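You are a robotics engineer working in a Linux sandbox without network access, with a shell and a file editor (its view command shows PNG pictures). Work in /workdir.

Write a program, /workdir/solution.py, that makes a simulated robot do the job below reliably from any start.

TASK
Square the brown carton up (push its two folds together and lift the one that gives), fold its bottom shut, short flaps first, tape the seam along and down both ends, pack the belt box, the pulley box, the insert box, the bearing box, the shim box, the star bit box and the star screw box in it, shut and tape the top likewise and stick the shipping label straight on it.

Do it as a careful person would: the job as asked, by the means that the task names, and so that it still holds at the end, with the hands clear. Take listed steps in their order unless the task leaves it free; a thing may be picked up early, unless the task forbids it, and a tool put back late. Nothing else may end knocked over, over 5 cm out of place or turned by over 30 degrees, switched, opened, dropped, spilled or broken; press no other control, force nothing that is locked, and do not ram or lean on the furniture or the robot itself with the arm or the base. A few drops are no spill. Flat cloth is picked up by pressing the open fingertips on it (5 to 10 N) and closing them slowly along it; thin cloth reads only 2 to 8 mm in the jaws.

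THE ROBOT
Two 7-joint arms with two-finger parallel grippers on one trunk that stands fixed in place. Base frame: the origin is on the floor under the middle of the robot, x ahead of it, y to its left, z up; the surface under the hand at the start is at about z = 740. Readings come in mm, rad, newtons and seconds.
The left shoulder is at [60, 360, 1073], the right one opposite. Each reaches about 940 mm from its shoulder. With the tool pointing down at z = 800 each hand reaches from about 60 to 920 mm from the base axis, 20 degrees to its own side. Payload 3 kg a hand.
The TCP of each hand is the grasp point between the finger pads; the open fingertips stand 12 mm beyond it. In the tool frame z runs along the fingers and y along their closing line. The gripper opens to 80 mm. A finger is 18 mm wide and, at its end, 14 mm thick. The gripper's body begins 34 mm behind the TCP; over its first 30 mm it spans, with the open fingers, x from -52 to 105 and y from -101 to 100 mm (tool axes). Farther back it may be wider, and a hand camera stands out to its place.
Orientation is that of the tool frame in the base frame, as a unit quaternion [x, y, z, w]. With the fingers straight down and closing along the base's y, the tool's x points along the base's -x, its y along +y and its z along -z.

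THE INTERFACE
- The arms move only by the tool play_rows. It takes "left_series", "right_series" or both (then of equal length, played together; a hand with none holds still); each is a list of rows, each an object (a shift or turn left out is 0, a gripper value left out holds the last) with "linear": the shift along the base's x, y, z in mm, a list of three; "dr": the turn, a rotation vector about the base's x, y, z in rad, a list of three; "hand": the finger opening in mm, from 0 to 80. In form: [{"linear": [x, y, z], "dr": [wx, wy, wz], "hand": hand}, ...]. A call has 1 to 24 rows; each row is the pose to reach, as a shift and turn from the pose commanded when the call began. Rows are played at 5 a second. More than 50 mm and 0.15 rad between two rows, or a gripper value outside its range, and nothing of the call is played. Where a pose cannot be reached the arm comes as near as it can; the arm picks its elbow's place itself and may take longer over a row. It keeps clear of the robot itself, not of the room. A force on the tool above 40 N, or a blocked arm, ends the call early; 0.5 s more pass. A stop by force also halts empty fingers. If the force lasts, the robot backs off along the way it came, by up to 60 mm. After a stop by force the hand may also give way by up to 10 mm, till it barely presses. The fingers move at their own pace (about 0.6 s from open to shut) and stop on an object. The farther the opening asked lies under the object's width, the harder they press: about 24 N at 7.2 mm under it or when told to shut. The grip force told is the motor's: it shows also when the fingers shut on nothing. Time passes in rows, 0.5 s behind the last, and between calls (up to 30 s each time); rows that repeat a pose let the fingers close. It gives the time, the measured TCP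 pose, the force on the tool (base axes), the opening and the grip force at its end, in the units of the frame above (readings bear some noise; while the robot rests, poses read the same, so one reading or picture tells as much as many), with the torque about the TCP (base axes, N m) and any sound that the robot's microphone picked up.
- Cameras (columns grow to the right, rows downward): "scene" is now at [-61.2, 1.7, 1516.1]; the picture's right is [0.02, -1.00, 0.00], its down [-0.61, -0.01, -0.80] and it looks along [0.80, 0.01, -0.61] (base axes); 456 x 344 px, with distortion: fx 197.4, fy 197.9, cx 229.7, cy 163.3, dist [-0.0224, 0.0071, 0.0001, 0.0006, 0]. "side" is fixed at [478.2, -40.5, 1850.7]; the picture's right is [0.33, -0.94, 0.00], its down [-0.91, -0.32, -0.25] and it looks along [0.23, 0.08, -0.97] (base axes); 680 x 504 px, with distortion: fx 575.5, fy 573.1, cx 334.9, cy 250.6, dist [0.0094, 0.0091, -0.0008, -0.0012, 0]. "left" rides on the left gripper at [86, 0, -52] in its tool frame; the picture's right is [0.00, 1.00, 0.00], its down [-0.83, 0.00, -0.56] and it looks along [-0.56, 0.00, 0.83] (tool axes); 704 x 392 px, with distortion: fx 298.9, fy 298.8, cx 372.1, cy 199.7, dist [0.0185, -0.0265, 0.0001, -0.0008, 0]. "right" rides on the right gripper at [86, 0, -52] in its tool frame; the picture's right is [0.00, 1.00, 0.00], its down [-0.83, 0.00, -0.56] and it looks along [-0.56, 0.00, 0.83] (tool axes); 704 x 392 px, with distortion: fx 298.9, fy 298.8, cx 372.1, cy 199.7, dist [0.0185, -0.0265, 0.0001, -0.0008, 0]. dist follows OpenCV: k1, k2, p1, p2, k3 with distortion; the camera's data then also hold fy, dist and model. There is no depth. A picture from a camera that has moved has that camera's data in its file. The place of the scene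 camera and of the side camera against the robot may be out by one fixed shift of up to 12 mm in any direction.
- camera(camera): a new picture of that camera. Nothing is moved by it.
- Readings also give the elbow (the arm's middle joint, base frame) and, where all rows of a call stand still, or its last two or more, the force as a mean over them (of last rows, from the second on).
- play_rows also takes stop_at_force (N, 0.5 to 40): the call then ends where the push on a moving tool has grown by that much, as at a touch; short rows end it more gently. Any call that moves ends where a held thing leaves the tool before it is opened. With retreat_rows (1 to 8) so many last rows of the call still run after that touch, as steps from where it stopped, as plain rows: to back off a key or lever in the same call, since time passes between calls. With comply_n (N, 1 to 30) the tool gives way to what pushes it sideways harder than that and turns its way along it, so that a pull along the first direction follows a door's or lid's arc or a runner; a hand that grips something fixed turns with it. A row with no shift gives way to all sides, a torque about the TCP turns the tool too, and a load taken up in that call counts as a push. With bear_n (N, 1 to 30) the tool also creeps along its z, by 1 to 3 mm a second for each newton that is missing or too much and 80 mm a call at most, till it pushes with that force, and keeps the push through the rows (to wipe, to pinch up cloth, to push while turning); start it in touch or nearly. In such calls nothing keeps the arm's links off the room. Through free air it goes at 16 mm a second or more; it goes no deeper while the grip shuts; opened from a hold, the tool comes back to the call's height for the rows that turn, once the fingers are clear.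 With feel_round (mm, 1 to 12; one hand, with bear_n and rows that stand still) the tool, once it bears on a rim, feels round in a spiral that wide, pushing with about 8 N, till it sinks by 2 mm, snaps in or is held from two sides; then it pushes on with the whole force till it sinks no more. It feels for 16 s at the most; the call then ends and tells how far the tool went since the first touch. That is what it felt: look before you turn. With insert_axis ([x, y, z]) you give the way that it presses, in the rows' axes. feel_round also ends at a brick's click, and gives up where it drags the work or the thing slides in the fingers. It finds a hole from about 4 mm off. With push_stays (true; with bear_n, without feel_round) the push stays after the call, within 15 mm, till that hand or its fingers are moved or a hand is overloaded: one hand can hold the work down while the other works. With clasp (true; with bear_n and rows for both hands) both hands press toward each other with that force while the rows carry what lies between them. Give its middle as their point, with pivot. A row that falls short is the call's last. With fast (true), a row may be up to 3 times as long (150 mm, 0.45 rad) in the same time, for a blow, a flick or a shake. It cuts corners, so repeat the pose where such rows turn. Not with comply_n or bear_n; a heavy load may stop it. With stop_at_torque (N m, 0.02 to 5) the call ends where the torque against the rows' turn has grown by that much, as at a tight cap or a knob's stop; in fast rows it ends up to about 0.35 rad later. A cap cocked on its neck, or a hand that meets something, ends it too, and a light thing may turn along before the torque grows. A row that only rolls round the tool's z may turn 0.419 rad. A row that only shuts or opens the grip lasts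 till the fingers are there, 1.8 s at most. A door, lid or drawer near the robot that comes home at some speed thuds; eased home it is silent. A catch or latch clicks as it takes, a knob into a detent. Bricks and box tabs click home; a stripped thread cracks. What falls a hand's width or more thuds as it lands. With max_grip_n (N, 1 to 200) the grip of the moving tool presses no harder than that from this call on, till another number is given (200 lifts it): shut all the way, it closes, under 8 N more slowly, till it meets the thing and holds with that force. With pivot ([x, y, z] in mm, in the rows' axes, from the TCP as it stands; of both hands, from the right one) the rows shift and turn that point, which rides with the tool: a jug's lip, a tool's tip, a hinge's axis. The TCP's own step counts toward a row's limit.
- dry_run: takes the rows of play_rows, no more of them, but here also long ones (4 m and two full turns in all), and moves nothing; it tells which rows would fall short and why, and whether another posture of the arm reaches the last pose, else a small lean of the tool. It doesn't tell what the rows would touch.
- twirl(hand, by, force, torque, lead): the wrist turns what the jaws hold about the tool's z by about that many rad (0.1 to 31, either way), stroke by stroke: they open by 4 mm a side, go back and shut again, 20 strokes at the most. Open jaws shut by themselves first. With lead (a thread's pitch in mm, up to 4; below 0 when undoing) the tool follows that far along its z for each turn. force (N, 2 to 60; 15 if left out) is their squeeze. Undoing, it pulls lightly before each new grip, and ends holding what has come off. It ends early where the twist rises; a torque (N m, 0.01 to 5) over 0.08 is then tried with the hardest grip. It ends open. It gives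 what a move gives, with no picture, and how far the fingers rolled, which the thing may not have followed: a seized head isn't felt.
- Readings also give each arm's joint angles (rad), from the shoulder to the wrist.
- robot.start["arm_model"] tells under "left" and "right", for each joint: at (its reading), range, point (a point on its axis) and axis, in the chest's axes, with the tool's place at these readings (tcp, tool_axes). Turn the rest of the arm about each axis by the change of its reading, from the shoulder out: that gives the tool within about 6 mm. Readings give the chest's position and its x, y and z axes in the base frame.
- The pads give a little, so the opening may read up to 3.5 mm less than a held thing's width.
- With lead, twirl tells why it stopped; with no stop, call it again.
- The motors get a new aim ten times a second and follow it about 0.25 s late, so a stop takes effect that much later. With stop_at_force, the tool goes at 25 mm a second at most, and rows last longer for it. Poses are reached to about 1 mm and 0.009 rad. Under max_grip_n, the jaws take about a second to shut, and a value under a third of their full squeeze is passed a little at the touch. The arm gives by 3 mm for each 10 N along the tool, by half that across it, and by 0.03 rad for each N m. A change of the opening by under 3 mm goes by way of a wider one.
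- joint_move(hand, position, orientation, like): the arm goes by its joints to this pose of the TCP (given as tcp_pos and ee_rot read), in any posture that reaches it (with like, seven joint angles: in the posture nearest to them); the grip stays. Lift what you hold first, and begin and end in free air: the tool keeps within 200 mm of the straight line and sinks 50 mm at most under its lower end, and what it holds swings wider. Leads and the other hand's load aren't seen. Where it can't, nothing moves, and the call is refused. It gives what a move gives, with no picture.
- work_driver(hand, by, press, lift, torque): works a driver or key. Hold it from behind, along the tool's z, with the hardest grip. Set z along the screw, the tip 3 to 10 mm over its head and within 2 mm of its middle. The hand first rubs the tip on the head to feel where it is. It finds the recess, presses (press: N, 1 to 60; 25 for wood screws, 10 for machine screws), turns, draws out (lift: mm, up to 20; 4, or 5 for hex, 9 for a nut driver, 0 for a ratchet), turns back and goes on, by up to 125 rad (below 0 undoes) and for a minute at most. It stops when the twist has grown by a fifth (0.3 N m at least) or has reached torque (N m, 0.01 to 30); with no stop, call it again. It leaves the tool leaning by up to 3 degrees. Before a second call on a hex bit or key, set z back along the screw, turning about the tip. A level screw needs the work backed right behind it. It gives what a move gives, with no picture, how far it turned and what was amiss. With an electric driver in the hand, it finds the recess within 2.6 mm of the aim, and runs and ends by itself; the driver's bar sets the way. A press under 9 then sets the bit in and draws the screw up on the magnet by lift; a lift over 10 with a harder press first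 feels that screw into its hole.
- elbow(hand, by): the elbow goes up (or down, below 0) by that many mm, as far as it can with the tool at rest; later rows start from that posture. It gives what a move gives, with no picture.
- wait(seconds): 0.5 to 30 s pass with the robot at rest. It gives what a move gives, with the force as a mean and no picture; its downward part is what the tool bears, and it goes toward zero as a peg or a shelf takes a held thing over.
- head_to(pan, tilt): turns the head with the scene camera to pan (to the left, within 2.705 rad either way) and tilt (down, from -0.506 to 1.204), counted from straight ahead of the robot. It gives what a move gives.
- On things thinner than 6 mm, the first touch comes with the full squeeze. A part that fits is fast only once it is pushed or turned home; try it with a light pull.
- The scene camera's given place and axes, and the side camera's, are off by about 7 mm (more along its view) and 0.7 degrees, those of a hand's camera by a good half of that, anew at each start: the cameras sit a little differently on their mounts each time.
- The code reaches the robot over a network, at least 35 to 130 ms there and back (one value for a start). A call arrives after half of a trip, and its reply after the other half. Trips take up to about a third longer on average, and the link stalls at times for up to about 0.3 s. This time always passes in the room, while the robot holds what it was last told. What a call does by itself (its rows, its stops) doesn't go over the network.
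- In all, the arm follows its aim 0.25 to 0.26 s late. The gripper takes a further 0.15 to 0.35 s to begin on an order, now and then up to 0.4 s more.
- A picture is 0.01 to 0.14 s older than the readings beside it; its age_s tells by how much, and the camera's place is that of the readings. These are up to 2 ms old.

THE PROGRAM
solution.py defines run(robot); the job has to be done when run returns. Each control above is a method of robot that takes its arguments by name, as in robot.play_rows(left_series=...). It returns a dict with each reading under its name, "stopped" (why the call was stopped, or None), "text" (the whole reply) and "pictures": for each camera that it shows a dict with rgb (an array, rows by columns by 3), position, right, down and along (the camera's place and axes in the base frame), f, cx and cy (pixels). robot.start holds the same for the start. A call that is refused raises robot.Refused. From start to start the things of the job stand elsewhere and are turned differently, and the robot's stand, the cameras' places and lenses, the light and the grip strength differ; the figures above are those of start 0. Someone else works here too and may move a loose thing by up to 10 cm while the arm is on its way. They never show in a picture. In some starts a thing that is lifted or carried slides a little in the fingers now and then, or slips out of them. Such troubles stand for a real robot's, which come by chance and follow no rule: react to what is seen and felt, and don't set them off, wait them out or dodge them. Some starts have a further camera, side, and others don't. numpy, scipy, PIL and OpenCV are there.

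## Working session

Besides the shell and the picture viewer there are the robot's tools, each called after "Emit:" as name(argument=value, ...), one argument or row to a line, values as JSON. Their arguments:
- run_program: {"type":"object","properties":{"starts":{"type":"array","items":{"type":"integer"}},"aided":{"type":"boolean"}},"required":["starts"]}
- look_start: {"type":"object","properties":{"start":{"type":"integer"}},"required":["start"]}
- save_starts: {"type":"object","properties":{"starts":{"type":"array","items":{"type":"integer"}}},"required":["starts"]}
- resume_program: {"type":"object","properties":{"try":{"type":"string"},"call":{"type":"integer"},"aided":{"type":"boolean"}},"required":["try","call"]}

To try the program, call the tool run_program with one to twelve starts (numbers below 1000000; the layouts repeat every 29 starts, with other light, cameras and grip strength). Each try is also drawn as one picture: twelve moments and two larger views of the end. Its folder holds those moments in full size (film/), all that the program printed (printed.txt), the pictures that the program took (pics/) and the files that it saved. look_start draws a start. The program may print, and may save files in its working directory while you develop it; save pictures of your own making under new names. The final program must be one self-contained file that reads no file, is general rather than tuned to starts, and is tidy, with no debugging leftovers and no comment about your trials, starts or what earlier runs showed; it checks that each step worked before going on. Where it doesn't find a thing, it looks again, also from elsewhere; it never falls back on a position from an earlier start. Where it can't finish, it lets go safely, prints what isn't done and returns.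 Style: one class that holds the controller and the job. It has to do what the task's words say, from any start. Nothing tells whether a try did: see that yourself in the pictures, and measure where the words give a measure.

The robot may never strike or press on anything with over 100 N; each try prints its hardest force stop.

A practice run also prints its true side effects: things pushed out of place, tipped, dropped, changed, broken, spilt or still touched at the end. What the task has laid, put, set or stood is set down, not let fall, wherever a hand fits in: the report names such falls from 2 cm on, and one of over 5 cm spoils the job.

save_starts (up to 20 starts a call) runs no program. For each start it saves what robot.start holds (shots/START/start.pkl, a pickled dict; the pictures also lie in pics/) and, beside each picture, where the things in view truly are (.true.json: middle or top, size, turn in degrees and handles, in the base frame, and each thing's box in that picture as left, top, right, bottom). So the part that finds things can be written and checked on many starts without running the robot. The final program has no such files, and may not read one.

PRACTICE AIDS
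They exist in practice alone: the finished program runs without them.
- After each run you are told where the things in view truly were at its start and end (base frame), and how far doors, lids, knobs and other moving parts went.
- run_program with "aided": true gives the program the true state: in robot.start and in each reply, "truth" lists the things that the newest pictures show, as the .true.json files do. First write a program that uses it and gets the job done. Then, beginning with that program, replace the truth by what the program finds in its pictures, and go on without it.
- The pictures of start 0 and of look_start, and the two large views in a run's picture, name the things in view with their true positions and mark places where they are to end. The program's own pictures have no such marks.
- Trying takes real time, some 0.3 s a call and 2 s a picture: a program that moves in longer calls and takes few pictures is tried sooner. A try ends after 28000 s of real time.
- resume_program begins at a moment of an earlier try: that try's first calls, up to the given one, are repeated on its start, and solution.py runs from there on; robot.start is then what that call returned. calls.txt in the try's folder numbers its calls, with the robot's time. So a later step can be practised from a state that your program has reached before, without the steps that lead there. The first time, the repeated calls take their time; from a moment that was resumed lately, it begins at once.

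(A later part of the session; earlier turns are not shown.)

```bash
cd /workdir; sed -n 1,378p dev/main.py
```

```text
"""Erects a slotted carton, packs seven small boxes in it, tapes it shut and labels it.

Lengths are in mm, angles in degrees, forces in N, all in the base frame. A pose is (position, axes).
The carton's own axes are t (along its seam, away from the robot), s (across it, to the left) and up.
Its four flaps are listed near, far, left, right; a flap's angle is 0 upright and 90 folded shut.
"""
import cv2
import numpy as np
from scipy.spatial.transform import Rotation

X, Y, Z = np.eye(3)
HANDS = ("left", "right")
SIDES = {"left": 1, "right": -1}
SHOULDERS = {hand: np.array([60.0, 360.0 * side, 1073.0]) for hand, side in SIDES.items()}
FINGERTIP, FINGER_HALF_WIDTH, WRIST, WRIST_REACH = 12.0, 9.0, 207.0, 785.0
HAND_BODY = np.hstack([part.reshape(3, -1) for part in (
    np.mgrid[-21:21:2j, -101:101:9j, -103:-34:3j], np.mgrid[-52:110:6j, -30:30:3j, -84:-44:2j],
    np.mgrid[-45:45:3j, -45:45:3j, -250:-110:5j])]).T
TABLE, TRAVEL = 740.0, 1100.0

HALF_LONG, HALF_SHORT, HALF_WALL, FLAP, BOARD = 110.0, 80.0, 50.5, 80.0, 3.6
HINGE_INVERTED, HINGE_UPRIGHT = 921.5, 844.0
FACE_INVERTED, FACE_UPRIGHT = 925.0, 845.0
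SQUARING_SPOT = np.array([606.0, 85.0, -90.0])
GUN_SPOT = np.array([670.0, -270.0])
ROLL, ROLLER = np.array([125.0, 27.0, 0.0]), np.array([228.0, -37.0, 0.0])
LABEL_SIZE, LABEL_HEIGHT = (114.0, 76.0), 815.0

# name, colour, size, place across the carton, tilt of the hand, most depth of the grip under the box's top
BOXES = (("belt box", "black", (80, 44, 28), -32, 30, 0),
         ("pulley box", "green", (54, 54, 30), 44, 30, 0),
         ("insert box", "blue", (62, 42, 22), -36, 25, 4),
         ("bearing box", "yellow", (44, 44, 28), 42, 25, 6),
         ("shim box", "white", (58, 38, 20), -37, 25, 3),
         ("star bit box", "orange", (70, 28, 20), 38, 25, 3),
         ("star screw box", "red", (52, 34, 22), -37, 25, 5))

# Ranges of hue, saturation and brightness, with the grey of the table counted as white of brightness 1.
COLOURS = {"card": ((21, 43), (0.24, 0.90), (0.12, 9)),
           "red": ((-18, 14), (0.33, 1.10), (0.25, 9)),
           "handle": ((-18, 14), (0.33, 1.10), (-1, 9)),
           "orange": ((13, 30), (0.38, 1.10), (0.40, 9)),
           "yellow": ((39, 62), (0.45, 1.10), (0.40, 9)),
           "green": ((90, 175), (0.19, 1.10), (0.20, 9)),
           "blue": ((195, 250), (0.27, 1.10), (0.30, 9)),
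           "black": ((-99, 399), (-1, 0.25), (-1, 0.85)),
           "white": ((-99, 399), (-1, 0.16), (1.20, 9))}
COLOUR_BLEND = (8.0, 0.2, 0.3)


def sin(angle):
    return np.sin(np.radians(angle))


def cos(angle):
    return np.cos(np.radians(angle))


def wrap(angle, middle=0.0, period=360.0):
    return (angle - middle + period / 2) % period - period / 2 + middle


def rot(axis, angle):
    return Rotation.from_rotvec(np.radians(angle) * axis).as_matrix()


def frame(z, x):
    """Tool axes with the fingers along z and the camera's side as near to x as may be."""
    x = x - z * (x @ z)
    x = x / np.linalg.norm(x)
    return np.c_[x, np.cross(z, x), z]


def down(yaw, tilt=0.0):
    """Tool axes for a hand that points down and whose camera looks out along the yaw."""
    return rot(Z, yaw) @ frame(-Z, -X) @ rot(Y, tilt)


def shifted(pose, by):
    return pose[0] + by, pose[1]


def backed(pose, by):
    return pose[0] - by * pose[1][:, 2], pose[1]


def cuboid(origin, axes, xs, ys, zs):
    return origin + np.array([(x, y, z) for x in xs for y in ys for z in zs]) @ axes.T


def carton_shape(centre, axes, skew, upper=(0, 0, 0, 0), lower=0):
    """Walls and flaps of a carton whose corners stand at the angle skew."""
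    t, s, up = axes.T
    side, out = t * cos(skew) + s * sin(skew), s * cos(skew) - t * sin(skew)
    walls = ((-HALF_LONG * t, side, out), (HALF_LONG * t, side, -out),
             (HALF_SHORT * side, t, s), (-HALF_SHORT * side, t, -s))
    plates = []
    for index, (offset, along, normal) in enumerate(walls):
        half, hinge = (HALF_SHORT, HALF_WALL - BOARD) if index < 2 else (HALF_LONG, HALF_WALL)
        plates.append(cuboid(centre + offset, np.c_[along, normal, up], (-half, half), (0, BOARD), (-hinge, hinge)))
        for end, angle in ((up, upper[index]), (-up, lower)):
            flap = np.c_[along, normal * cos(angle) + end * sin(angle), end * cos(angle) - normal * sin(angle)]
            plates.append(cuboid(centre + offset + hinge * end, flap, (-half, half), (0, BOARD), (0, FLAP)))
    return np.array(plates)


def lying_frame(x, y, yaw, skew):
    """Centre and axes of a carton that lies on a long wall whose middle is at x, y."""
    t = rot(Z, yaw) @ X
    centre = np.array([x, y, TABLE + BOARD]) + HALF_SHORT * (t * cos(skew) + Z * sin(skew))
    return centre, np.c_[t, Z, np.cross(t, Z)]


def lying_shape(values):
    return carton_shape(*lying_frame(*values), values[3])


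def gun_shape(values):
    """The red parts of the tape gun: the handle, whose middle is at x, y, and the hub of the roll."""
    origin, axes = np.array([values[0], values[1], 0.0]), rot(Z, values[2])
    handle = cuboid(origin, axes, (-64.5, 64.5), (-11, 11), (754, 782))
    turns = np.arange(0, 360, 15)
    hub = np.c_[125 + 37 * cos(turns), 27 + 37 * sin(turns), np.full(len(turns), 794.0)]
    return np.array([np.tile(handle, (3, 1)), origin + hub @ axes.T])


def gun_axes(values):
    return rot(Z, values[3]) @ rot(Y, values[4]) @ rot(X, values[5])


def fallen_gun_shape(values):
    """Handle, roll and roller of a gun that lies anyhow: x, y and z of the handle's middle, then yaw, pitch and roll.

    Upside down, the gun's plate hides half of the roll."""
    turns, axes = np.arange(32) * 22.5, gun_axes(values)
    roll, roller = (centre + np.c_[radius * cos(turns), radius * sin(turns), np.repeat((-24, 24), 16)]
                    for centre, radius in ((ROLL, 54), (ROLLER, 13)))
    if axes[2, 2] < -0.7:
        roll[:, 1] = np.maximum(roll[:, 1], ROLL[1] + 5)
    handle = np.tile(cuboid(0, np.eye(3), (-64.5, 64.5), (-11, 11), (-14, 14)), (4, 1))
    return values[:3] + np.array([handle, roll, roller]) @ axes.T


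def block_shape(values, length, width, heights):
    origin = np.array([values[0], values[1], 0.0])
    return cuboid(origin, rot(Z, values[2]), (-length / 2, length / 2), (-width / 2, width / 2), heights)[None]


def silhouette(outline, size):
    mask = np.zeros(size, np.uint8)
    for corners in np.round(np.clip(outline, -3000, 3000) * 16).astype(np.int32):
        cv2.fillConvexPoly(mask, cv2.convexHull(corners), 1, shift=4)
    return mask


def sample(image, points):
    points = points.astype(np.float32)
    return cv2.remap(image, points[..., 0], points[..., 1], cv2.INTER_LINEAR)


def colour_map(view, colour):
    """How surely each pixel has this colour, from 0 to 1; small print is filled in."""
    low, high = np.array(COLOURS[colour], np.float32).T
    margin = np.minimum(view["hsv"] - low, high - view["hsv"]) / np.array(COLOUR_BLEND, np.float32)
    likeness = np.clip(0.5 + margin.min(axis=2), 0, 1)
    return cv2.GaussianBlur(cv2.morphologyEx(likeness, cv2.MORPH_CLOSE, np.ones((5, 5))), (0, 0), 0.8)


def edge_marks(view, likeness, outline, reach):
    """Points along a model's silhouette, and for each how far out the edge lies in the picture."""
    ends, shares = [], []
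    for body, corners in enumerate(outline):
        hull = cv2.convexHull(corners.astype(np.float32), returnPoints=False).ravel()
        for a, b in zip(hull, np.roll(hull, -1)):
            count = int(min(np.linalg.norm(corners[a] - corners[b]) / 3, 300) + 0.5)
            ends += [(body * len(corners) + a, body * len(corners) + b)] * count
            shares += list((np.arange(count) + 0.5) / max(count, 1))
    if not ends:
        return None
    ends, shares = np.array(ends), np.array(shares)[:, None]
    first, last = outline.reshape(-1, 2)[ends.T]
    points = first + shares * (last - first)
    normals = (last - first)[:, ::-1] * (1, -1) / np.linalg.norm(last - first, axis=1, keepdims=True)
    covered = silhouette(outline, likeness.shape).astype(np.float32)
    keep = (sample(covered, (points + 2 * normals)[None])[0] < 0.3) & (sample(view["free"], points[None])[0] > 0.99)
    if not keep.any():
        return None
    ends, shares, points, normals = ends[keep], shares[keep], points[keep], normals[keep]
    offsets = np.arange(-reach - 1.5, reach + 1.6, 0.5)
    profile = sample(likeness, points[:, None] + offsets[:, None] * normals[:, None])
    fall = profile[:, :-4] - profile[:, 4:]
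    best = 1 + np.argmax(fall[:, 1:-1] - 0.3 * np.abs(offsets[3:-3]) / reach, axis=1)
    before, peak, after = (fall[np.arange(len(best)), best + k] for k in (-1, 0, 1))
    found = offsets[2 + best] + np.clip(0.25 * (after - before) / np.maximum(2 * peak - before - after, 1e-6), -0.5, 0.5)
    return ends, shares, normals, points + found[:, None] * normals, peak > 0.25


class Packer:
    """Drives the two arms through the job and checks each step with the hand cameras and the force readings."""

    def __init__(self, robot):
        self.robot = robot
        self.troubles = RuntimeError, robot.Refused
        self.reading = robot.start
        self.aim = {hand: self.pose(hand) for hand in HANDS}
        self.mounts = np.zeros((2, 6))
        self.white = {}
        self.held, self.dropped, self.attempt = None, set(), 0
        self.lying = None
        self.centre, self.yaw, self.t, self.s = np.zeros(3), 0.0, X, Y
        self.hinge, self.face = HINGE_INVERTED, FACE_INVERTED
        self.flaps = np.zeros(4)
        self.stacks = {1: TABLE + 4, -1: TABLE + 4}
        self.gun_seat, self.gun_load, self.gun_length = np.eye(3), np.zeros(3), 179.0
        self.roller, self.roller_shift = None, np.zeros(2)
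        self.gun_home = self.feeder = None
        self.taping = self.parted = self.taped = False

    # ----- motion -----

    def pose(self, hand):
        return np.array(self.reading[hand + "_tcp_pos"]), Rotation.from_quat(self.reading[hand + "_ee_rot"]).as_matrix()

    def gap(self, hand):
        return self.reading[hand + "_finger_gap"]

    def force(self, hand):
        return np.array(self.reading.get(hand + "_mean force", self.reading[hand + "_contact_force"]))

    def listen(self):
        """Tape rips as it comes off the roll and snaps as it parts."""
        for line in self.reading["text"].splitlines():
            for sound in line.replace(",", " ").split() if line.startswith("heard") else ():
                if sound in ("rip", "snap"):
                    self.taping, self.parted = sound == "rip", self.parted or sound == "snap"

    def wait(self, seconds=0.5):
        self.reading = self.robot.wait(seconds=seconds)

    def move(self, step=40.0, turn=8.0, touch=None, **paths):
        """Leads the named hands through lists of (position, axes[, opening]); tells whether a touch ended it."""
        rows = {hand: [] for hand in paths}
        for goals in zip(*paths.values()):
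            legs = []
            for hand, goal in zip(paths, goals):
                start = rows[hand][-1] if rows[hand] else self.aim[hand]
                legs.append((hand, start, goal[0] - start[0], Rotation.from_matrix(goal[1] @ start[1].T).as_rotvec(), goal[2:]))
            count = int(np.ceil(max(max(np.linalg.norm(leg[2]) / step, np.degrees(np.linalg.norm(leg[3])) / turn, 1) for leg in legs)))
            for hand, start, shift, swing, opening in legs:
                for share in np.arange(1, count + 1) / count:
                    rows[hand].append((start[0] + share * shift, Rotation.from_rotvec(share * swing).as_matrix() @ start[1], *opening))
        for first in range(0, max(map(len, rows.values())), 24):
            if self.play({hand: rows[hand][first:first + 24] for hand in rows}, touch):
                return True
        return False

    def play(self, rows, touch=None, **arguments):
        if touch:
            arguments["stop_at_force"] = touch
        for hand, series in rows.items():
            position, axes = self.aim[hand]
            arguments[hand + "_series"] = [
                {"linear": (row[0] - position).tolist(), "dr": Rotation.from_matrix(row[1] @ axes.T).as_rotvec().tolist(),
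                 **({"hand": float(row[2])} if len(row) > 2 else {})} for row in series]
        self.reading = self.robot.play_rows(**arguments)
        self.listen()
        stopped = self.reading["stopped"]
        short = [hand for hand in rows if np.linalg.norm(self.pose(hand)[0] - rows[hand][-1][0]) > 25]
        for hand in rows:
            self.aim[hand] = self.pose(hand) if stopped or hand in short else rows[hand][-1][:2]
        if stopped and "left the tool" in stopped:
            self.note_loss()
            raise RuntimeError(stopped)
        if stopped and not touch:
            raise RuntimeError(stopped)
        if short and not stopped:
            raise RuntimeError("the %s hand did not reach its pose" % short[0])
        return bool(stopped)

    def go(self, hand, *goals, **options):
        return self.move(**{hand: goals}, **options)

    def reach(self, hand, goal, force=5.0):
        """Feels its way to a pose; tells whether it got there, or as good as there."""
        if self.go(hand, goal, touch=force):
            self.go(hand, backed(self.aim[hand], 2))
        return np.linalg.norm(self.aim[hand][0] - goal[0]) < 6

    def both(self, *pairs, **options):
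        return self.move(left=[pair[0] for pair in pairs], right=[pair[1] for pair in pairs], **options)

    def fingers(self, opening, *hands, most=200):
        self.play({hand: [(*self.aim[hand], opening)] * 3 for hand in hands}, max_grip_n=most)

    def swing(self, hand, pose, like):
        self.reading = self.robot.joint_move(hand=hand, position=pose[0].tolist(), like=list(like),
                                             orientation=Rotation.from_matrix(pose[1]).as_quat().tolist())
        self.aim[hand] = self.pose(hand)
        self.require(not self.reading["stopped"], self.reading["stopped"])

    def press(self, hand, force):
        """Lowers a hand that touches, or nearly, till it bears down with this force."""
        for _ in range(7):
            self.go(hand, *[self.aim[hand]] * 3)
            missing = force - self.force(hand)[2]
            if abs(missing) < 2:
                return
            self.go(hand, shifted(self.aim[hand], -Z * np.clip(0.45 * missing, -4, 5)))
        self.require(missing < force / 2, "the %s hand found nothing to press on" % hand)

    def rise(self, *hands, height=TRAVEL):
        self.move(**{hand: [shifted(self.aim[hand], Z * max(height - self.aim[hand][0][2], 0))] for hand in hands})

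    def park(self, *hands):
        for hand in hands or HANDS:
            self.swing(hand, (np.array([560.0, 330 * SIDES[hand], TRAVEL]), down(-40 * SIDES[hand])), (0, -0.2, 0, 2.3, 0, 1, 0))

    def in_the_way(self, points, margin=15):
        """Whether any of these points comes near the standing carton or the label's feeder."""
        along, across, height = np.abs((points - self.centre) @ rot(Z, self.yaw)).T
        wide = margin + np.clip(height - self.hinge + 10, 0, 70) * (min(self.flaps) < -10)
        top = self.hinge + 10 + FLAP * np.where(across > HALF_SHORT + 15, cos(self.flaps[2:]).max(), cos(self.flaps).max())
        meets = (along < HALF_LONG + wide) & (across < HALF_SHORT + wide) & (height < top)
        if self.feeder is not None:
            meets |= (np.abs(points[:, :2] - self.feeder[:2]).max(axis=1) < 60 + margin) & (height < LABEL_HEIGHT + 8)
        return meets.any()

    def has_room(self, hand, pose, stretch=-5):
        """Whether the arm reaches this pose without meeting anything."""
        position, axes = pose
        wrist = position - WRIST * axes[:, 2]
        arm = SHOULDERS[hand] - wrist
        forearm = wrist + np.linspace(0, 0.4, 6)[:, None, None] * arm + ((0, -125, -38), (0, -60, -65), (0, 0, -80), (0, 60, -65), (0, 125, -38))
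        body = np.r_[position + HAND_BODY @ axes.T, forearm.reshape(-1, 3)]
        return np.linalg.norm(arm) < WRIST_REACH + stretch and body[:, 2].min() > TABLE + 5 and not self.in_the_way(body)

    def shove(self, hand, tip, way, force=0):
        """Moves the shut fingertips from tip along way: beside a thing to tip it over, or bearing on its top to slide it."""
        leans = (rot(rot(Z, toward) @ Y, -lean) @ down(-yaw * SIDES[hand])
                 for lean in (0, 15, 30, 45, 60) for toward in range(0, 360, 30) for yaw in (90, 45, 135, 0))
        poses = ((tip - FINGERTIP * axes[:, 2], axes) for axes in leans)
        pose = next((pose for pose in poses if all(self.has_room(hand, shifted(pose, by))
                                                   for by in (0, way, 130 * Z - 120 * pose[1][:, 2]))), None)
        self.require(pose, "what fell lies out of reach")
        self.go(hand, (*shifted(backed(pose, 120), 130 * Z), 0), backed(pose, 120), backed(pose, 50))
        touched = self.go(hand, shifted(pose, -1.5 * force * Z), touch=3)
        if force and touched:
            self.press(hand, force)
        if touched == bool(force):
            self.go(hand, shifted(self.aim[hand], way), touch=15)
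        self.go(hand, backed(self.aim[hand], 120), shifted(backed(self.aim[hand], 120), 130 * Z))

    def note_loss(self):
        if self.held and len(self.held[0]) == 1:
            self.dropped.update(self.held[0])
        self.held = None

    def put_back(self):
        """Takes what is held back along its way, lowers it till it stands and lets go of it."""
        if not self.held:
            return
        hands, way = self.held
        if way:
            self.go(*hands, *way, step=25)
        self.move(**{hand: [shifted(self.aim[hand], -Z * (25 if way else 150))] for hand in hands}, step=4, touch=4)
        self.fingers(min(self.gap(hands[0]) + 25, 80), *hands)
        self.held = None
        if way:
            self.rise(*hands)

    @staticmethod
    def require(condition, complaint):
        if not condition:
            raise RuntimeError(complaint)

    # ----- vision -----

    def look(self, hand):
```

```bash
cd /workdir; sed -n 764,905p dev/main.py
```

```text
        self.both(*[((np.array([600.0, 220, 1080]), down(-114)), (np.array([680.0, -200, 1080]), down(yaw))) for yaw in (170, 66)])
        self.set_carton(653, -21, -24)
        self.watch()

    # ----- flaps -----

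    def set_carton(self, x, y, yaw):
        self.centre, self.yaw = np.array([x, y, 0.0]), yaw
        self.t, self.s, _ = rot(Z, yaw).T

    def at(self, along, across, height):
        return self.centre + along * self.t + across * self.s + height * Z

    def watch(self):
        """Measures the standing carton and its flaps from both sides."""
        for along, across in ((0, 155), (-60, 220)):
            self.both([(self.at(along, across * side, self.hinge + 225), down(self.yaw - 90 * side), 80) for side in (1, -1)])
            views = [self.look(hand) for hand in HANDS]
            if self.match_standing(views) > 0.45:
                return views
        raise RuntimeError("the standing carton was not made out")

    def on_flap(self, flap, angle, radius, dip, inside=False):
        """The pose of shut fingers that hold a flap at this angle from its outer face, or from its inner one."""
        inward = (self.t, -self.t, -self.s, self.s)[flap]
        half, height = (HALF_LONG, self.hinge - 3.5) if flap < 2 else (HALF_SHORT, self.hinge)
        hinge = self.at(0, 0, height) - half * inward
        push, angle = (-inward, -angle) if inside else (inward, angle)
        along, back = push * sin(angle) + Z * cos(angle), Z * sin(angle) - push * cos(angle)
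        finger, flank = push * cos(dip) - Z * sin(dip), push * sin(dip) + Z * cos(dip)
        board = 0 if inside else BOARD
        if not inside and dip > 90 + angle:
            tip = hinge + FLAP * along + board * back - FINGER_HALF_WIDTH * flank + (FLAP - radius) * finger
        else:
            tip = hinge + radius * along + board * back + FINGER_HALF_WIDTH * flank * np.clip((angle - dip) / 20, -1, 1)
        return tip - FINGERTIP * finger, frame(finger, -inward), 0

    def over_ends(self):
        """Where the hands pass between the carton's sides and its ends."""
        return ((self.at(-110, 120, self.hinge + 160), down(self.yaw - 45), 0),
                (self.at(90, -120, self.hinge + 160), down(self.yaw + 135), 0))

    def spread_long_flaps(self, limit, seconds):
        def flaps(*angles):
            return [self.on_flap(flap, angle, 62, 90, inside=True) for flap, angle in zip((2, 3), angles)]

        start = np.maximum(self.flaps[2:], 0) + 8
        left, right = flaps(*start)
        self.both(((*shifted(left, 80 * Z + 40 * self.s), 0), (*shifted(right, 80 * Z - 40 * self.s), 0)),
                  (shifted(left, 40 * Z), shifted(right, 40 * Z)))
        self.require(not self.both((left, right), touch=4), "the fingers did not get inside the long flaps")
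        self.both(*[flaps(*angles) for angles in np.linspace(start, (-limit, -limit), 8)], step=8)
        self.wait(seconds)
        self.both(*[flaps(back - limit, back - limit) for back in (20, 40, 50)], step=15)
        self.rise(*HANDS, height=self.hinge + 150)
        self.flaps[2:] = -0.5 * limit

    def spread_short_flaps(self):
        def flaps(near, far):
            apart = np.interp(near, (-15, 5), (0, 20)) * self.s
            return ((*shifted(self.on_flap(0, near, 62, np.interp(near, (-40, 8), (90, 96)), inside=True), apart), 0),
                    (*shifted(self.on_flap(1, far, 62, np.interp(far, (-40, 12), (76, 92)), inside=True), -apart), 0))

        start = flaps(*np.maximum(self.flaps[:2], 0) + 12)
        self.both(self.over_ends(), [shifted(pose, 50 * Z) for pose in start])
        self.require(not self.both(start, touch=4), "the fingers did not get inside the short flaps")
        self.both(*[flaps(-near, -far) for near, far in
                    ((0, 0), (15, 14), (30, 24), (45, 30), (60, 34), (75, 37), (90, 39), (100, 40))], step=8)
        self.wait(10)
        self.both(flaps(-80, -25), flaps(-60, -10), flaps(-45, 0), step=15)
        self.both([shifted(self.aim[hand], 80 * Z) for hand in HANDS], self.over_ends())
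        self.flaps[:2] = -59, -19

    def fold_short_flaps(self):
        def flaps(near, far):
            return (self.on_flap(0, near, 58, np.interp(near, (-75, -20, 20, 100), (62, 72, 82, 70))),
                    self.on_flap(1, far, 58, np.interp(far, (-30, 0, 100), (104, 96, 70))))

        start = np.minimum(self.flaps[:2], 0) - (16, 11)
        near, far = flaps(*start)
        self.both(self.over_ends(), (backed(near, 90), shifted(far, 60 * Z)), (near, far))
        self.both(*[flaps(*angles) for angles in np.linspace(start, (100, 100), 12)], step=8)
        self.wait(10)
        self.both(*[flaps(angle, angle) for angle in (80, 60, 40, 30)], step=15)
        self.both([shifted(self.aim[hand], 70 * Z) for hand in HANDS], self.over_ends())
        self.flaps[:2] = 55

    def fold_long_flaps(self):
        """The right hand keeps the short flaps down till the left flap lies on them; then both are creased."""
        def flap(index, angle):
            return self.on_flap(index, angle, np.interp(angle, (0, 60, 95), (58, 46, 41)),
                                np.interp(angle, (-40, 0, 20, 40, 75), (66, 72, 70, 64, 58)))

        def fold(hand, index, end):
            start = min(self.flaps[index], 0) - 20
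            self.go(hand, (*backed(flap(index, start), 105), 0), flap(index, start))
            self.go(hand, *[flap(index, angle) for angle in np.linspace(start, end, 9)], step=8)

        def keeper(height):
            return self.at(0, -50, self.hinge + height), down(self.yaw + 90), 80

        self.both(((self.at(0, 260, self.hinge + 150), down(self.yaw - 90), 0), keeper(130)))
        self.go("right", keeper(70))
        self.go("right", keeper(6), step=8)
        fold("left", 2, 88)
        self.go("left", flap(2, 75))
        self.go("right", keeper(120))
        fold("right", 3, 75)
        self.both((flap(2, 95), flap(3, 95)), step=8)
        self.wait(10)
        self.both(*[(flap(2, angle), flap(3, angle)) for angle in (70, 45, 25)], step=20)
        self.both([shifted(self.aim[hand], (-20, 60 * side, 100)) for hand, side in zip(HANDS, (1, -1))])
        self.flaps[:] = 80, 80, 50, 50

    def shut_short_flaps(self):
        self.watch()
        if max(self.flaps[2:]) > -8:
            self.spread_long_flaps(45, 0.5)
            self.watch()
        self.fold_short_flaps()
        self.watch()
        self.require(min(self.flaps[:2]) > 20, "a short flap did not stay folded")

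    def shut_long_flaps(self):
        self.fold_long_flaps()
        self.watch()
        self.require(min(self.flaps) > 20, "a flap did not stay folded")

    def open_top(self):
        """Bends the top flaps outward, so that the hand can reach in."""
        self.watch()
        if self.flaps[0] > -35:
            self.spread_short_flaps()
            self.watch()
        if max(self.flaps[2:]) > -35:
            self.spread_long_flaps(90, 8)
            self.watch()
        self.require(max(self.flaps[[0, 2, 3]]) < -30, "the top flaps did not stay open")

    # ----- tape -----

    @staticmethod
```

```bash
cd /workdir; sed -n 1178,1432p dev/main.py
```

```text
        self.watch()

    # ----- packing -----

    def box_grips(self, place, size, offset, tilt, depth):
        """The grips on a box that the left arm reaches, easiest first: pose, tilt and the width between the fingers."""
        choices = []
        for quarter in range(4):
            yaw, width = wrap(place[2] + 90 * quarter, -90), size[1 - quarter % 2]
            ways = []
            for more, lean in ((0, 0), (0, 8), (0, -8), (8, 0)):
                axes = down(yaw) @ rot(X, lean) @ rot(Y, tilt + more)
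                dip = np.abs(axes[2]) @ (FINGER_HALF_WIDTH, width / 2 + 15, FINGERTIP)
                position = np.r_[place[:2], TABLE + max(size[2] - depth, dip + 5)] - offset * down(yaw)[:, 0]
                reach = np.linalg.norm(position - WRIST * axes[:, 2] - SHOULDERS["left"])
                cost = width + abs(lean) + more + abs(yaw + 90) / 20 + 10 * max(reach - WRIST_REACH, 0)
                ways.append((cost, (position, axes), tilt + more, width))
            if -215 < yaw < (80 if self.attempt else 30) and width <= 72:
                choices.append(min(ways, key=lambda way: way[0]))
        choices.sort(key=lambda choice: choice[0])
        return [choice[1:] for choice in choices if choice[0] < choices[0][0] + 100]

    def free_grips(self, grips, others):
        """Those grips on a box whose fingers come down clear of the other boxes' outlines, with room for the arm."""
        def clear(pose, width):
            tips = cuboid(*pose, (-9, 0, 9), np.outer((1, -1), width / 2 + np.array([8, 15, 22])).ravel(), (FINGERTIP,))
            return all(cv2.pointPolygonTest(other, tuple(tip[:2]), True) < -3 for other in others for tip in tips)

        return [grip for grip in grips if clear(grip[0], grip[2]) and self.has_room("left", grip[0], 10)]

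    def restore_box(self, name, colour, size, grips):
        """Makes a box that has slipped out of the fingers lie flat where it can be gripped.

        Gives the outlines of the boxes round it, or None if it has fallen into the carton."""
        stands = [(np.array(place, float), down(yaw, lean), 80) for place, yaw, lean in
                  (((740, 340, 1030), -90, 25), ((620, 250, 1030), -20, 10), ((660, 380, 950), -100, 0))]
        later = BOXES[[box[0] for box in BOXES].index(name) + 1:]
        for _ in range(5):
            views = self.survey("left", stands)
            lying, place = self.find_fallen_box(views, colour, size)
            if place is None:
                self.require(self.shows_in_carton(colour), "the fallen %s was not found" % name)
                return None
            found = [(self.find_box(views[0], *box[1:3]), box[2]) for box in later]
            others = [cv2.convexHull(block_shape(at, *sides[:2], (0,))[0, :, :2].astype(np.float32)) for at, sides in found if at is not None]
            top, push = np.r_[place[:2], TABLE + lying[2]], rot(Z, wrap(place[2], self.yaw, 180)) @ Y
            if lying != size and (top - self.centre) @ self.s > 190:
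                room = [min([99] + [-cv2.pointPolygonTest(other, tuple(top[:2] + 45 * sign * push[:2]), True) for other in others]) for sign in (1, -1)]
                push *= 1 if room[0] > 20 or room[0] > room[1] else -1
                self.shove("left", top - 6 * Z - (lying[1] / 2 + 25) * push, (15 + 0.8 * lying[2]) * push)
            elif lying == size and self.free_grips(grips(place), others):
                return others
            else:
                self.shove("left", top, self.way_into_the_open(place, grips, others, 200 * (lying != size)), 5)
        raise RuntimeError("the fallen %s could not be put right" % name)

    def way_into_the_open(self, place, grips, others, across):
        """The shortest slide, not through other boxes, that takes a box at least this far across and lets it be gripped."""
        for way in sorted(np.mgrid[-120:121:12, -120:157:12, 0:1].reshape(3, -1).T, key=np.linalg.norm):
            goal = place[:3] + way
            if (goal[0] > 570 and (goal - self.centre) @ self.s > across
                    and all(cv2.pointPolygonTest(other, tuple(place[:2] + share * way[:2]), True) < -20 for other in others for share in (0.3, 0.6, 1))
                    and all(self.free_grips(grips(goal + 5 * slack), others) for slack in (X, -X, Y, -Y))):
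                return way
        raise RuntimeError("the hand has no room at the fallen box")

    def take_box(self, name, colour, size, grips):
        """Grips a box on the table; gives the grip's pose and tilt and the width between the fingers."""
        stands = [(np.array(place, float), down(yaw, lean), 80) for place, yaw, lean in
                  (((740, 340, 1030), -90, 25), ((640, 400, 1000), 0, 10), ((700, 200, 1080), -90, 20))]

        def choose(place):
            choices = grips(place)
            return choices[self.attempt % len(choices)]

        place = self.home_in("left", stands, name, lambda view: self.find_box(view, colour, size), lambda place: choose(place)[0])
        grip, tilt, width = choose(place)
        self.go("left", (*shifted(grip, 50 * Z), min(width + 16, 80)), shifted(grip, 32 * Z), step=10)
        self.require(self.reach("left", grip), "the fingers did not pass round the " + name)
        self.fingers(0, "left")
        self.require(abs(self.gap("left") - width + 1) < 4, "the %s is not in the fingers" % name)
        self.held = ("left",), [(np.array([680.0, 300, 950]), down(-30, tilt)), shifted(grip, 100 * Z), shifted(grip, 20 * Z)]
        return grip, tilt, width

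    def pack(self, name, colour, size, across, tilt, depth):
        """Stacks a box on its side of the carton, or on the other one if it would stand out over the rim there."""
        def grips(place):
            choices = self.box_grips(place, size, abs(across) - 30, tilt, depth)
            return self.attempt and self.free_grips(choices, others) or choices

        def inside(side, height, out=30):
            return self.at(0, out * side, height), down(self.yaw - 90 * side, lean)

        if self.attempt:
            self.watch()
        self.go("right", (np.array([560.0, -400, TRAVEL]), down(40)))
        others = []
        if "left" in self.dropped:
            others = self.restore_box(name, colour, size, grips)
            self.dropped.remove("left")
            if others is None:
                return
        grip, lean, width = self.take_box(name, colour, size, grips)
        first, over_base = int(np.sign(across)), grip[0][2] - TABLE
        beside = self.at(-60, 300, grip[0][2] + 55), inside(first, 0)[1]
        self.go("left", shifted(grip, 55 * Z), ((grip[0] + 55 * Z + beside[0]) / 2, down(-90 if first > 0 else -30, lean)), beside,
                inside(first, 950, 240 * first))
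        for side in (first, -first):
            level = self.stacks[side] + over_base
            self.go("left", inside(side, 950), inside(side, max(900, level + 15)))
            self.require(self.go("left", inside(side, level + 15), touch=3) or self.go("left", inside(side, level - 35), step=3, touch=2),
                         "the %s found nothing to stand on" % name)
            self.require(abs(self.gap("left") - width + 1) < 4, "the %s slipped out of the fingers" % name)
            self.stacks[side] = self.aim["left"][0][2] - over_base
            if self.stacks[side] + size[2] < self.face:
                self.stacks[side] += size[2]
                self.fingers(min(width + 16, 80), "left")
                self.held = None
                self.go("left", inside(side, 980), (np.array([630.0, 150, 990]), down(-90 if side > 0 else -30, lean)))
                return
            self.go("left", inside(side, 980), (self.at(0, 0, 990), down(self.yaw, lean)))
        raise RuntimeError("the carton has no room for the " + name)

    # ----- label -----

    def take_label(self):
        """Pinches the end of the label that overhangs its feeder and draws it off.

        The hand backs off as it shuts, so that the lower finger lifts the end instead of pushing it along."""
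        stands = [(np.array(place, float), down(yaw, 20), 62) for place, yaw in
                  (((760, -350, 1030), 90), ((680, -400, 1030), 0), ((640, -300, 1100), 0))]
        x, y, yaw, _ = self.seek("right", stands, "shipping label", lambda view: self.find_label(view, LABEL_HEIGHT))
        self.require(y < -250, "the label is not on its feeder")
        ahead = rot(Z, wrap(yaw, 0, 180)) @ X
        finger = ahead * cos(42) - Z * sin(42)

        def pinch(share, back=0, height=0):
            lead = share * (8 * ahead - 6 * Z) - back * ahead + height * Z
            return np.array([x, y, LABEL_HEIGHT + 1]) - 19 * ahead - 33 * finger + lead, frame(finger, np.cross(ahead, Z))

        self.swing("right", pinch(1, 80, 170), (-1.05, 0.8, 1.0, 2.0, -2.25, 0.4, 0.1))
        self.go("right", pinch(1, 70, 60))
        self.require(self.reach("right", pinch(1, 40)) and self.reach("right", pinch(1)), "the fingers did not get to the label")
        for share, opening in ((1, 54), (0.75, 40), (0.5, 27), (0.25, 14), (0, 6)):
            self.go("right", (*pinch(share), opening))
        self.fingers(0, "right")
        self.require(self.gap("right") < 1, "the label is wedged between the fingers")
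        self.go("right", pinch(0, 50, 85), step=8)
        self.go("right", (np.array([660.0, -250, 1000]), pinch(0)[1]))

    def press_label(self, along, across):
        """Sets the shut fingertips of the left hand down on the label."""
        tips = self.fingertips(along, across, -self.t * cos(30) - self.s * sin(30), 15)
        self.go("left", (*tips(40), 0), tips(15))
        self.require(self.go("left", tips(-12), step=3, touch=3), "no carton under the label")
        self.press("left", 12)

    def lay_label(self):
        """Lays the label along the right flap. The left hand pins its far end while the right one peels off its glue."""
        finger = self.t * cos(30) - Z * sin(30)

        def laying(height):
            return self.at(15 - np.sqrt(76 ** 2 - height ** 2), -38, self.face + height) - 33 * finger, frame(finger, -self.s)

        self.go("right", shifted(laying(54), 50 * Z), laying(54), step=25)
        self.go("right", *[laying(height) for height in (45, 35, 25, 15)], step=4)
        self.go("left", (self.at(45, 60, self.face + 130), down(self.yaw - 150, -15), 0))
        self.press_label(2, -38)
        self.fingers(16, "right")
        self.go("right", shifted(self.aim["right"], -45 * self.t + 10 * Z), step=3)
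        self.go("right", shifted(self.aim["right"], -20 * self.t - 100 * self.s + 80 * Z), (np.array([600.0, -330, 1050]), laying(0)[1]))
        self.go("left", shifted(self.aim["left"], 40 * Z))
        self.park("right")

    def label_on_carton(self):
        """Place and turn of the label in the carton's axes, or None."""
        for view in self.watch():
            place = self.find_label(view, self.face)
            if place is not None:
                along, across, _ = (np.r_[place[:2], 0] - self.centre) @ rot(Z, self.yaw)
                if abs(along) < HALF_LONG and abs(across) < HALF_SHORT:
                    return along, across, wrap(place[2] - self.yaw, 0, 180)
        return None

    def stick_label(self):
        place = self.label_on_carton() if self.attempt else None
        if place is None:
            self.take_label()
            self.lay_label()
            place = -36, -38, 0
        for along in (38, 0, -38):
            self.press_label(place[0] + along, place[1])
            self.go("left", shifted(self.aim["left"], 30 * Z))
        self.rise("left", height=1000)
        place = self.label_on_carton()
        self.require(place and abs(place[2]) < 8, "the label does not lie straight on the carton")

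    # ----- the job -----

    def open_idle_fingers(self):
        """Opens the fingers that have lost what they held, and those that pinch something they are not to carry."""
        if self.held and all(self.gap(hand) < 1 for hand in self.held[0]):
            self.note_loss()
        for hand in HANDS:
            if self.reading[hand + "_gripper_force"] > 3 and not (self.held and hand in self.held[0]):
                self.fingers(min(self.gap(hand) + 16, 80), hand)

    def withdraw(self):
        low = [hand for hand in HANDS if self.aim[hand][0][2] < 1030]
        if low:
            self.move(**{hand: [shifted(backed(self.aim[hand], 20), 20 * Z)] for hand in low}, step=10)
            self.rise(*low, height=1060)

    def let_go(self):
        """Sets down whatever is held and takes the hands clear; what goes amiss on the way is tried once more."""
        for action in (self.open_idle_fingers, self.cut_tape, self.put_back, self.withdraw, self.park):
            for _ in range(2):
                try:
                    action()
                    break
                except self.troubles:
                    continue

    def steps(self):
        shut = [("short flaps", self.shut_short_flaps), ("long flaps", self.shut_long_flaps), ("tape", self.seal)]
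        tidy = [("putting the tape gun back", self.restore_gun)]
        return ([("opening the flat carton", self.open_carton), ("squaring the carton up", self.stand_carton)]
                + [("the bottom's " + name, step) for name, step in shut] + tidy
                + [("turning the carton over", self.turn_over), ("opening the top", self.open_top)]
                + [("packing the " + box[0], lambda box=box: self.pack(*box)) for box in BOXES]
                + [("the top's " + name, step) for name, step in shut] + tidy
                + [("the label", self.stick_label)])

    def persist(self, step):
        """Tries a step up to four times, letting go in between; gives what went wrong if it never worked."""
        for self.attempt in range(4):
            try:
                return step()
            except self.troubles as error:
                problem = error
            self.let_go()
        return problem

    def work(self):
        steps = self.steps()
        for index, (_, step) in enumerate(steps):
            problem = self.persist(step)
            if problem and step != self.restore_gun:
                print("Stopped: %s. Not done: %s." % (problem, ", ".join(name for name, _ in steps[index:])))
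                return
        print("The carton is packed, taped and labelled." + " Not done: putting the tape gun back." * bool(self.dropped))


def run(robot):
    Packer(robot).work()
```

```bash
cd /workdir; ls runs/106_start88; sed -n '/== 13/,$p' runs/106_start88/log.txt | cut -c1-260 | head -70; grep -n "" runs/106_start88/calls.txt | sed -n 410,425p | cut -c1-300
```

```text
calls.txt
film
film.png
log.txt
pics
printed.txt
solution.py
state00.pkl
state01.pkl
state02.pkl
state03.pkl
state04.pkl
state05.pkl
state06.pkl
state07.pkl
state08.pkl
state09.pkl
state10.pkl
state100.pkl
state11.pkl
state12.pkl
state13.pkl
state14.pkl
v001.pkl
v002.pkl
v003.pkl
v004.pkl
v005.pkl
v006.pkl
v007.pkl
v008.pkl
v009.pkl
v010.pkl
v011.pkl
v012.pkl
v013.pkl
v014.pkl
v015.pkl
v016.pkl
v017.pkl
v018.pkl
v019.pkl
v020.pkl
v021.pkl
v022.pkl
v023.pkl
v024.pkl
v025.pkl
v026.pkl
v027.pkl
v028.pkl
v029.pkl
v030.pkl
v031.pkl
v032.pkl
v033.pkl
v034.pkl
v035.pkl
v036.pkl
v037.pkl
v038.pkl
v039.pkl
v040.pkl
v041.pkl
v042.pkl
v043.pkl
v044.pkl
v045.pkl
v046.pkl
v047.pkl
v048.pkl
v049.pkl
v050.pkl
v051.pkl
v052.pkl
v053.pkl
v054.pkl
v055.pkl
v056.pkl
v057.pkl
v058.pkl
v059.pkl
v060.pkl
v061.pkl
v062.pkl
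v063.pkl
v064.pkl
v065.pkl
v066.pkl
v067.pkl
v068.pkl
v069.pkl
v070.pkl
v071.pkl
v072.pkl
== 13 packing the star screw box
395 pack:1273 t788 [629.  149.6 989.7] F[ 0.  -0.3  0.1] g44.3 | [ 561.8 -399.  1099.7] F[0.2 0.2 0.2] g79.9 Tz0.02 
396 seek:508 t790 [ 739.8  340.7 1031.6] F[ 0.  -0.2  0.3] g80.1 | [ 561.7 -399.5 1099.7] F[-0.4 -1.2 -0.8] g79.9 Tz-0.01 
397 look:380 t791 [ 739.6  341.  1031.1] F[-0.1  0.1  0. ] g80.1 | [ 561.7 -399.3 1099.7] F[-0.1  0.   0.3] g79.9 Tz0.01 
  star screw box v63 [718.  462.3 100.3   1. ]  
399 home_in:528 t793 [718.1 457.4 889.9] F[-1.3  0.5 -0.1] g80.1 | [ 562.  -398.8 1099.8] F[ 0.1 -0.2  0.1] g79.9 Tz-0.01 
400 seek:508 t795 [719.5 456.3 817.8] F[-0.4  0.2  0. ] g80.1 | [ 561.8 -399.2 1099.7] F[ 0.   0.3 -0.1] g79.9 Tz-0.01 
401 look:380 t796 [719.6 456.3 818. ] F[ 0.1 -0.1  0. ] g80.1 | [ 561.8 -399.2 1099.7] F[-0.  -0.1  0.1] g79.9 Tz0.03 
  star screw box v64 [718.7 466.5  99.9   0.8]  
403 take_box:1255 t798 [719.9 459.4 790.5] F[ 0.8  0.2 -0.9] g50.1 | [ 561.7 -399.2 1099.7] F[ 0.8  0.5 -0.2] g79.9 Tz-0.01 
404 reach:285 t799 [718.2 459.8 759.1] F[-0.5  0.  -0.1] g50.1 | [ 561.8 -399.2 1099.7] F[ 0.   0.5 -0.9] g79.9 Tz-0.02 
405 take_box:1257 t801 [718.3 459.8 759.4] F[-0.1  0.1 -0.1] g33.2 | [ 561.8 -399.2 1099.7] F[-0.1 -0.2  0.1] g79.9 Tz-0.00 
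406 pack:1283 t806 [669.9 279.9 847.7] F[ 0.6  0.2 -0.7] g33.2 | [ 562.1 -399.  1099.6] F[ 0.  -0.4 -0.4] g79.9 Tz-0.01 
407 pack:1283 t808 [704.8 226.8 948.2] F[ 0.   0.1 -0.4] g33.2 | [ 561.9 -399.1 1099.7] F[-0.1  0.4  0.7] g79.9 Tz-0.00 
408 pack:1287 t810 [655.4 -38.6 898.9] F[ 1.1  0.6 -0.7] g33.2 | [ 561.8 -399.3 1099.7] F[-0.1 -0.3  0.3] g79.9 Tz0.00 
409 pack:1288 t813 [655.3 -38.9 848.5] F[ 0.6 -0.2 -0.2] g33.2 | [ 561.9 -399.3 1099.7] F[ 0.8 -0.1  0.3] g79.9 Tz0.02 
410 pack:1288 t815 [656.2 -37.8 832.9] F[-0.3  0.1  0.3] g33.2 | [ 562.  -399.3 1099.6] F[ 1.1  0.6 -0.3] g79.9 Tz-0.02 ["stopped in row 7 (left hand): the force on the tool changed by as much as was asked; the commanded pose now lies on the row's line, as far
411 pack:1294 t816 [656.2 -37.8 832.8] F[-0.2 -0.2  0.2] g50.8 | [ 562.  -399.3 1099.6] F[ 0.2 -0.  -0.2] g79.9 Tz-0.00 
412 pack:1296 t821 [628.8 151.2 990.4] F[ 0.9 -0.5 -0.3] g50.8 | [ 562.  -399.3 1099.6] F[ 0.8 -0.1  0.1] g79.9 Tz0.02 
== 14 the top's short flaps
413 watch:780 t824 [ 688.6  144.5 1069.4] F[ 0.   0.  -0.2] g79.8 | [ 634.6 -159.4 1068.2] F[ 0.4 -0.6  0.4] g79.9 Tz-0.01 
414 look:380 t825 [ 688.7  144.6 1069.3] F[-0.  -0.1  0.1] g79.8 | [ 634.5 -159.4 1067.5] F[-0.1  0.1 -0.1] g79.9 Tz-0.00 
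416 look:380 t826 [ 688.7  144.6 1069.3] F[-0.1  0.   0.2] g79.8 | [ 634.6 -159.4 1067.6] F[ 0.2 -0.  -0.2] g79.9 Tz-0.02 
  stand v66 [660.6  -8.  -10.4] [-50.2 -16.  -51.4 -51. ]  m0.57
418 fold_short_flaps:844 t831 [474.   27.2 859. ] F[-0.8  0.1  0. ] g0.0 | [820.5 -36.9 901.7] F[ 0.6 -0.8  0.5] g0.1 Tz-0.00 
419 fold_short_flaps:845 t836 [559.3  11.6 906.1] F[-1.3  0.6  0.4] g0.0 | [741.  -20.8 893.9] F[ 2.5 -0.4  2.5] g0.1 Tz-0.04 ['left hand out of reach, approached as far as the arm can: row 18 (row 18: the arm would meet the other arm; short by 9.0 mm and 0.01
420 open_idle_fingers:1383 t838 [560.4  11.5 905.5] F[-1.2 -0.   0.4] g15.8 | [740.8 -20.6 893.8] F[ 2.1 -0.8  3. ] g0.1 Tz0.01 
421 open_idle_fingers:1383 t840 [560.4  11.5 905.5] F[-1.   0.2  0.3] g15.8 | [741.2 -20.4 893.7] F[ 2.  -0.5  3.6] g15.8 Tz0.02 
422 withdraw:1388 t841 [556.1  12.  945.3] F[-1.   0.5  0.4] g15.8 | [742.3 -22.2 931.7] F[-1.3  0.1  0.2] g15.9 Tz0.04 
423 withdraw:1389 t843 [ 556.8   13.5 1058.2] F[ 0.1  0.1 -0.4] g15.8 | [ 742.5  -23.7 1056.9] F[ 0.  -0.4  0.6] g15.9 Tz0.03 
424 park:316 t846 [ 560.6  330.5 1099.7] F[ 0.2 -0.8 -0.2] g15.8 | [ 741.9  -22.5 1056.3] F[ 0.   0.5 -0.8] g15.9 Tz-0.02 
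425 park:316 t849 [ 560.3  330.  1099.9] F[ 0.3 -0.1  0. ] g15.8 | [ 560.1 -329.7 1100.4] F[-0.2 -0.7 -0.3] g15.9 Tz0.03 
== again
== 14 the top's short flaps
426 watch:780 t852 [ 689.5  142.9 1068.8] F[ 0.2  0.5 -0.5] g79.7 | [ 633.  -160.5 1069. ] F[ 0.  -0.7  0. ] g80.1 Tz0.00 
427 look:380 t853 [ 689.1  143.  1068.5] F[-0.   0.2 -0.1] g79.7 | [ 632.4 -160.3 1069.5] F[-0.2  0.1 -0.2] g80.1 Tz-0.03 
429 look:380 t854 [ 689.1  143.  1068.5] F[ 0.3 -0.   0.1] g79.7 | [ 632.4 -160.3 1069.5] F[-0.1  0.   0.1] g80.1 Tz0.03 
  stand v68 [650.8  -6.5 -10.8] [  8.5  44.3 -51.4 -50.6]  m0.66
431 fold_short_flaps:844 t858 [510.1  18.3 904.6] F[-0.4 -0.2 -0.3] g0.1 | [788.1 -30.8 910.7] F[ 0.4 -0.6  1.5] g0.2 Tz0.01 
432 fold_short_flaps:845 t861 [548.1  12.6 906.5] F[-1.  -0.2 -0.6] g0.1 | [743.3 -24.1 904.8] F[0.8 0.6 0.9] g0.2 Tz0.01 ['left hand out of reach, approached as far as the arm can: row 9 (row 9: the arm would meet the other arm; short by 6.0 mm and 0.0 rad)']
433 open_idle_fingers:1383 t862 [548.   12.7 906.5] F[-0.3  0.1  0.2] g16.1 | [743.1 -24.3 904.5] F[1.3 0.1 1.1] g0.2 Tz-0.03 
434 open_idle_fingers:1383 t864 [548.   12.7 906.5] F[-0.6  0.2  0.2] g16.1 | [743.2 -24.3 904.7] F[ 0.9 -0.2  0.7] g16.0 Tz-0.02 
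435 withdraw:1388 t865 [544.   12.9 947. ] F[-1.5  0.3 -0.2] g16.1 | [744.  -24.5 944.2] F[ 0.2  0.1 -0.2] g16.0 Tz-0.01 
436 withdraw:1389 t868 [ 544.2   14.1 1057.8] F[-0.9 -0.2  0.1] g16.1 | [ 743.3  -24.9 1058.7] F[ 0.8 -0.7  0. ] g16.0 Tz0.00 ['left hand out of reach, approached as far as the arm can: row 3 (row 3: the arm would meet the other arm; short by 3.0 mm and 0.0 ra
437 park:316 t872 [ 560.6  329.8 1100.1] F[0.1 0.7 1. ] g16.1 | [ 743.7  -24.8 1058.9] F[ 0.4 -0.2 -0.1] g16.0 Tz0.01 
438 park:316 t876 [ 560.2  330.  1099.9] F[0.4 0.9 0.5] g16.1 | [ 559.5 -329.6 1100.3] F[0.7 0.1 0.2] g16.0 Tz0.00 
== again
== 14 the top's short flaps
439 watch:780 t878 [ 678.8  146.7 1069.4] F[ 0.1 -0.5  0.1] g80.2 | [ 619.9 -159.6 1069.9] F[0.5 0.6 0.2] g80.1 Tz0.01 
440 look:380 t880 [ 678.8  146.8 1069.4] F[ 0.2 -0.1 -0. ] g80.2 | [ 619.8 -159.6 1069.8] F[-0.2  0.3  0.2] g80.1 Tz0.00 
442 look:380 t881 [ 678.8  146.7 1069.4] F[0.1 0.1 0.1] g80.2 | [ 619.8 -159.6 1069.9] F[-0.1 -0.2 -0.2] g80.1 Tz0.01 
  stand v70 [650.5  -6.8 -11.4] [  8.6  42.1 -51.2 -50.9]  m0.69
444 fold_short_flaps:844 t886 [508.3  21.7 904.2] F[-0.2  0.   0.1] g0.1 | [785.9 -34.9 909.5] F[ 0.5  0.2 -0.7] g0.0 Tz-0.00 
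445 fold_short_flaps:845 t889 [548.3  14.  905.5] F[-1.7  0.  -0.7] g0.1 | [743.2 -25.2 905.2] F[ 1.8 -0.2  0.6] g0.0 Tz-0.05 ['left hand out of reach, approached as far as the arm can: row 9 (row 9: the arm would meet the other arm; short by 5.0 mm and 0.0 ra
446 open_idle_fingers:1383 t890 [548.1  14.  905.7] F[-0.6  0.2  0.1] g16.3 | [743.  -25.  905.1] F[ 1.4 -0.5  0.8] g0.0 Tz-0.01 
447 open_idle_fingers:1383 t892 [548.2  14.  905.6] F[-0.7  0.2  0.4] g16.3 | [743.1 -25.  905.3] F[ 1.1 -0.2  0.4] g16.0 Tz-0.02 
448 withdraw:1388 t894 [546.4  15.2 946. ] F[-1.   0.3 -0.3] g16.3 | [743.4 -26.1 944.2] F[-0.6  0.4  0.6] g16.0 Tz0.00 
449 withdraw:1389 t895 [ 545.3   13.6 1058.8] F[-0.9  0.9 -0.8] g16.3 | [ 744.1  -27.3 1059.5] F[-0.2 -0.3 -0.3] g16.0 Tz-0.02 
450 park:316 t897 [ 560.3  330.2 1100. ] F[ 0.6 -0.2 -0.5] g16.3 | [ 743.6  -26.8 1059.3] F[ 0.6 -0.5  0.6] g16.0 Tz-0.03 
451 park:316 t900 [ 560.3  330.1 1100.1] F[-0.8  0.2 -0.7] g16.3 | [ 559.4 -329.9 1100.2] F[-0.2 -0.5  0.8] g16.0 Tz0.02 
== again
== 14 the top's short flaps
452 watch:780 t903 [ 680.1  143.9 1068. ] F[ 0.4  0.4 -0.8] g80.2 | [ 620.5 -158.1 1068.1] F[-0.5  0.7 -0.3] g79.7 Tz-0.00 
453 look:380 t904 [ 679.8  144.2 1068.3] F[-0.2 -0.1 -0.1] g80.2 | [ 620.3 -158.4 1068.2] F[-0.2 -0.1 -0.1] g79.7 Tz-0.01 
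455 look:380 t905 [ 679.8  144.2 1068.3] F[ 0.2  0.1 -0.2] g80.2 | [ 620.3 -158.4 1068.2] F[-0.1 -0.1  0.1] g79.7 Tz-0.02 
  stand v72 [650.4  -6.6 -11.8] [  8.6  46.4 -51.2 -50.6]  m0.68
457 fold_short_flaps:844 t909 [510.4  23.4 904.7] F[0.2 0.1 0.3] g0.0 | [788.1 -35.2 910.6] F[ 0.4 -0.5 -0.9] g0.0 Tz0.02 
458 fold_short_flaps:845 t912 [549.1  13.9 905.6] F[-0.8 -0.2  0.3] g0.0 | [743.  -25.4 905. ] F[ 0.8 -0.7  0.8] g0.0 Tz-0.01 ['left hand out of reach, approached as far as the arm can: row 9 (row 9: the arm would meet the other arm; short by 4.0 mm and 0.0 ra
459 open_idle_fingers:1383 t914 [549.   13.9 905.7] F[-0.7  0.2  0.1] g16.0 | [742.9 -25.4 904.5] F[ 1.6 -0.2  1.1] g0.0 Tz-0.00 
460 open_idle_fingers:1383 t915 [549.   13.9 905.7] F[-0.9  0.2  0.2] g16.0 | [743.1 -25.4 904.9] F[ 1.  -0.4  1.1] g16.1 Tz0.04 
410:410 815.0 s play_rows
411:411 816.5 s play_rows
412:412 820.9 s play_rows
413:413 823.6 s play_rows
414:414 824.7 s wait
415:415 824.9 s camera
416:416 826.0 s wait
417:417 826.2 s camera
418:418 831.2 s play_rows
419:419 836.2 s play_rows
420:420 837.9 s play_rows
421:421 839.5 s play_rows
422:422 841.0 s play_rows
423:423 843.0 s play_rows
424:424 845.5 s joint_move
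425:425 849.1 s joint_move
```

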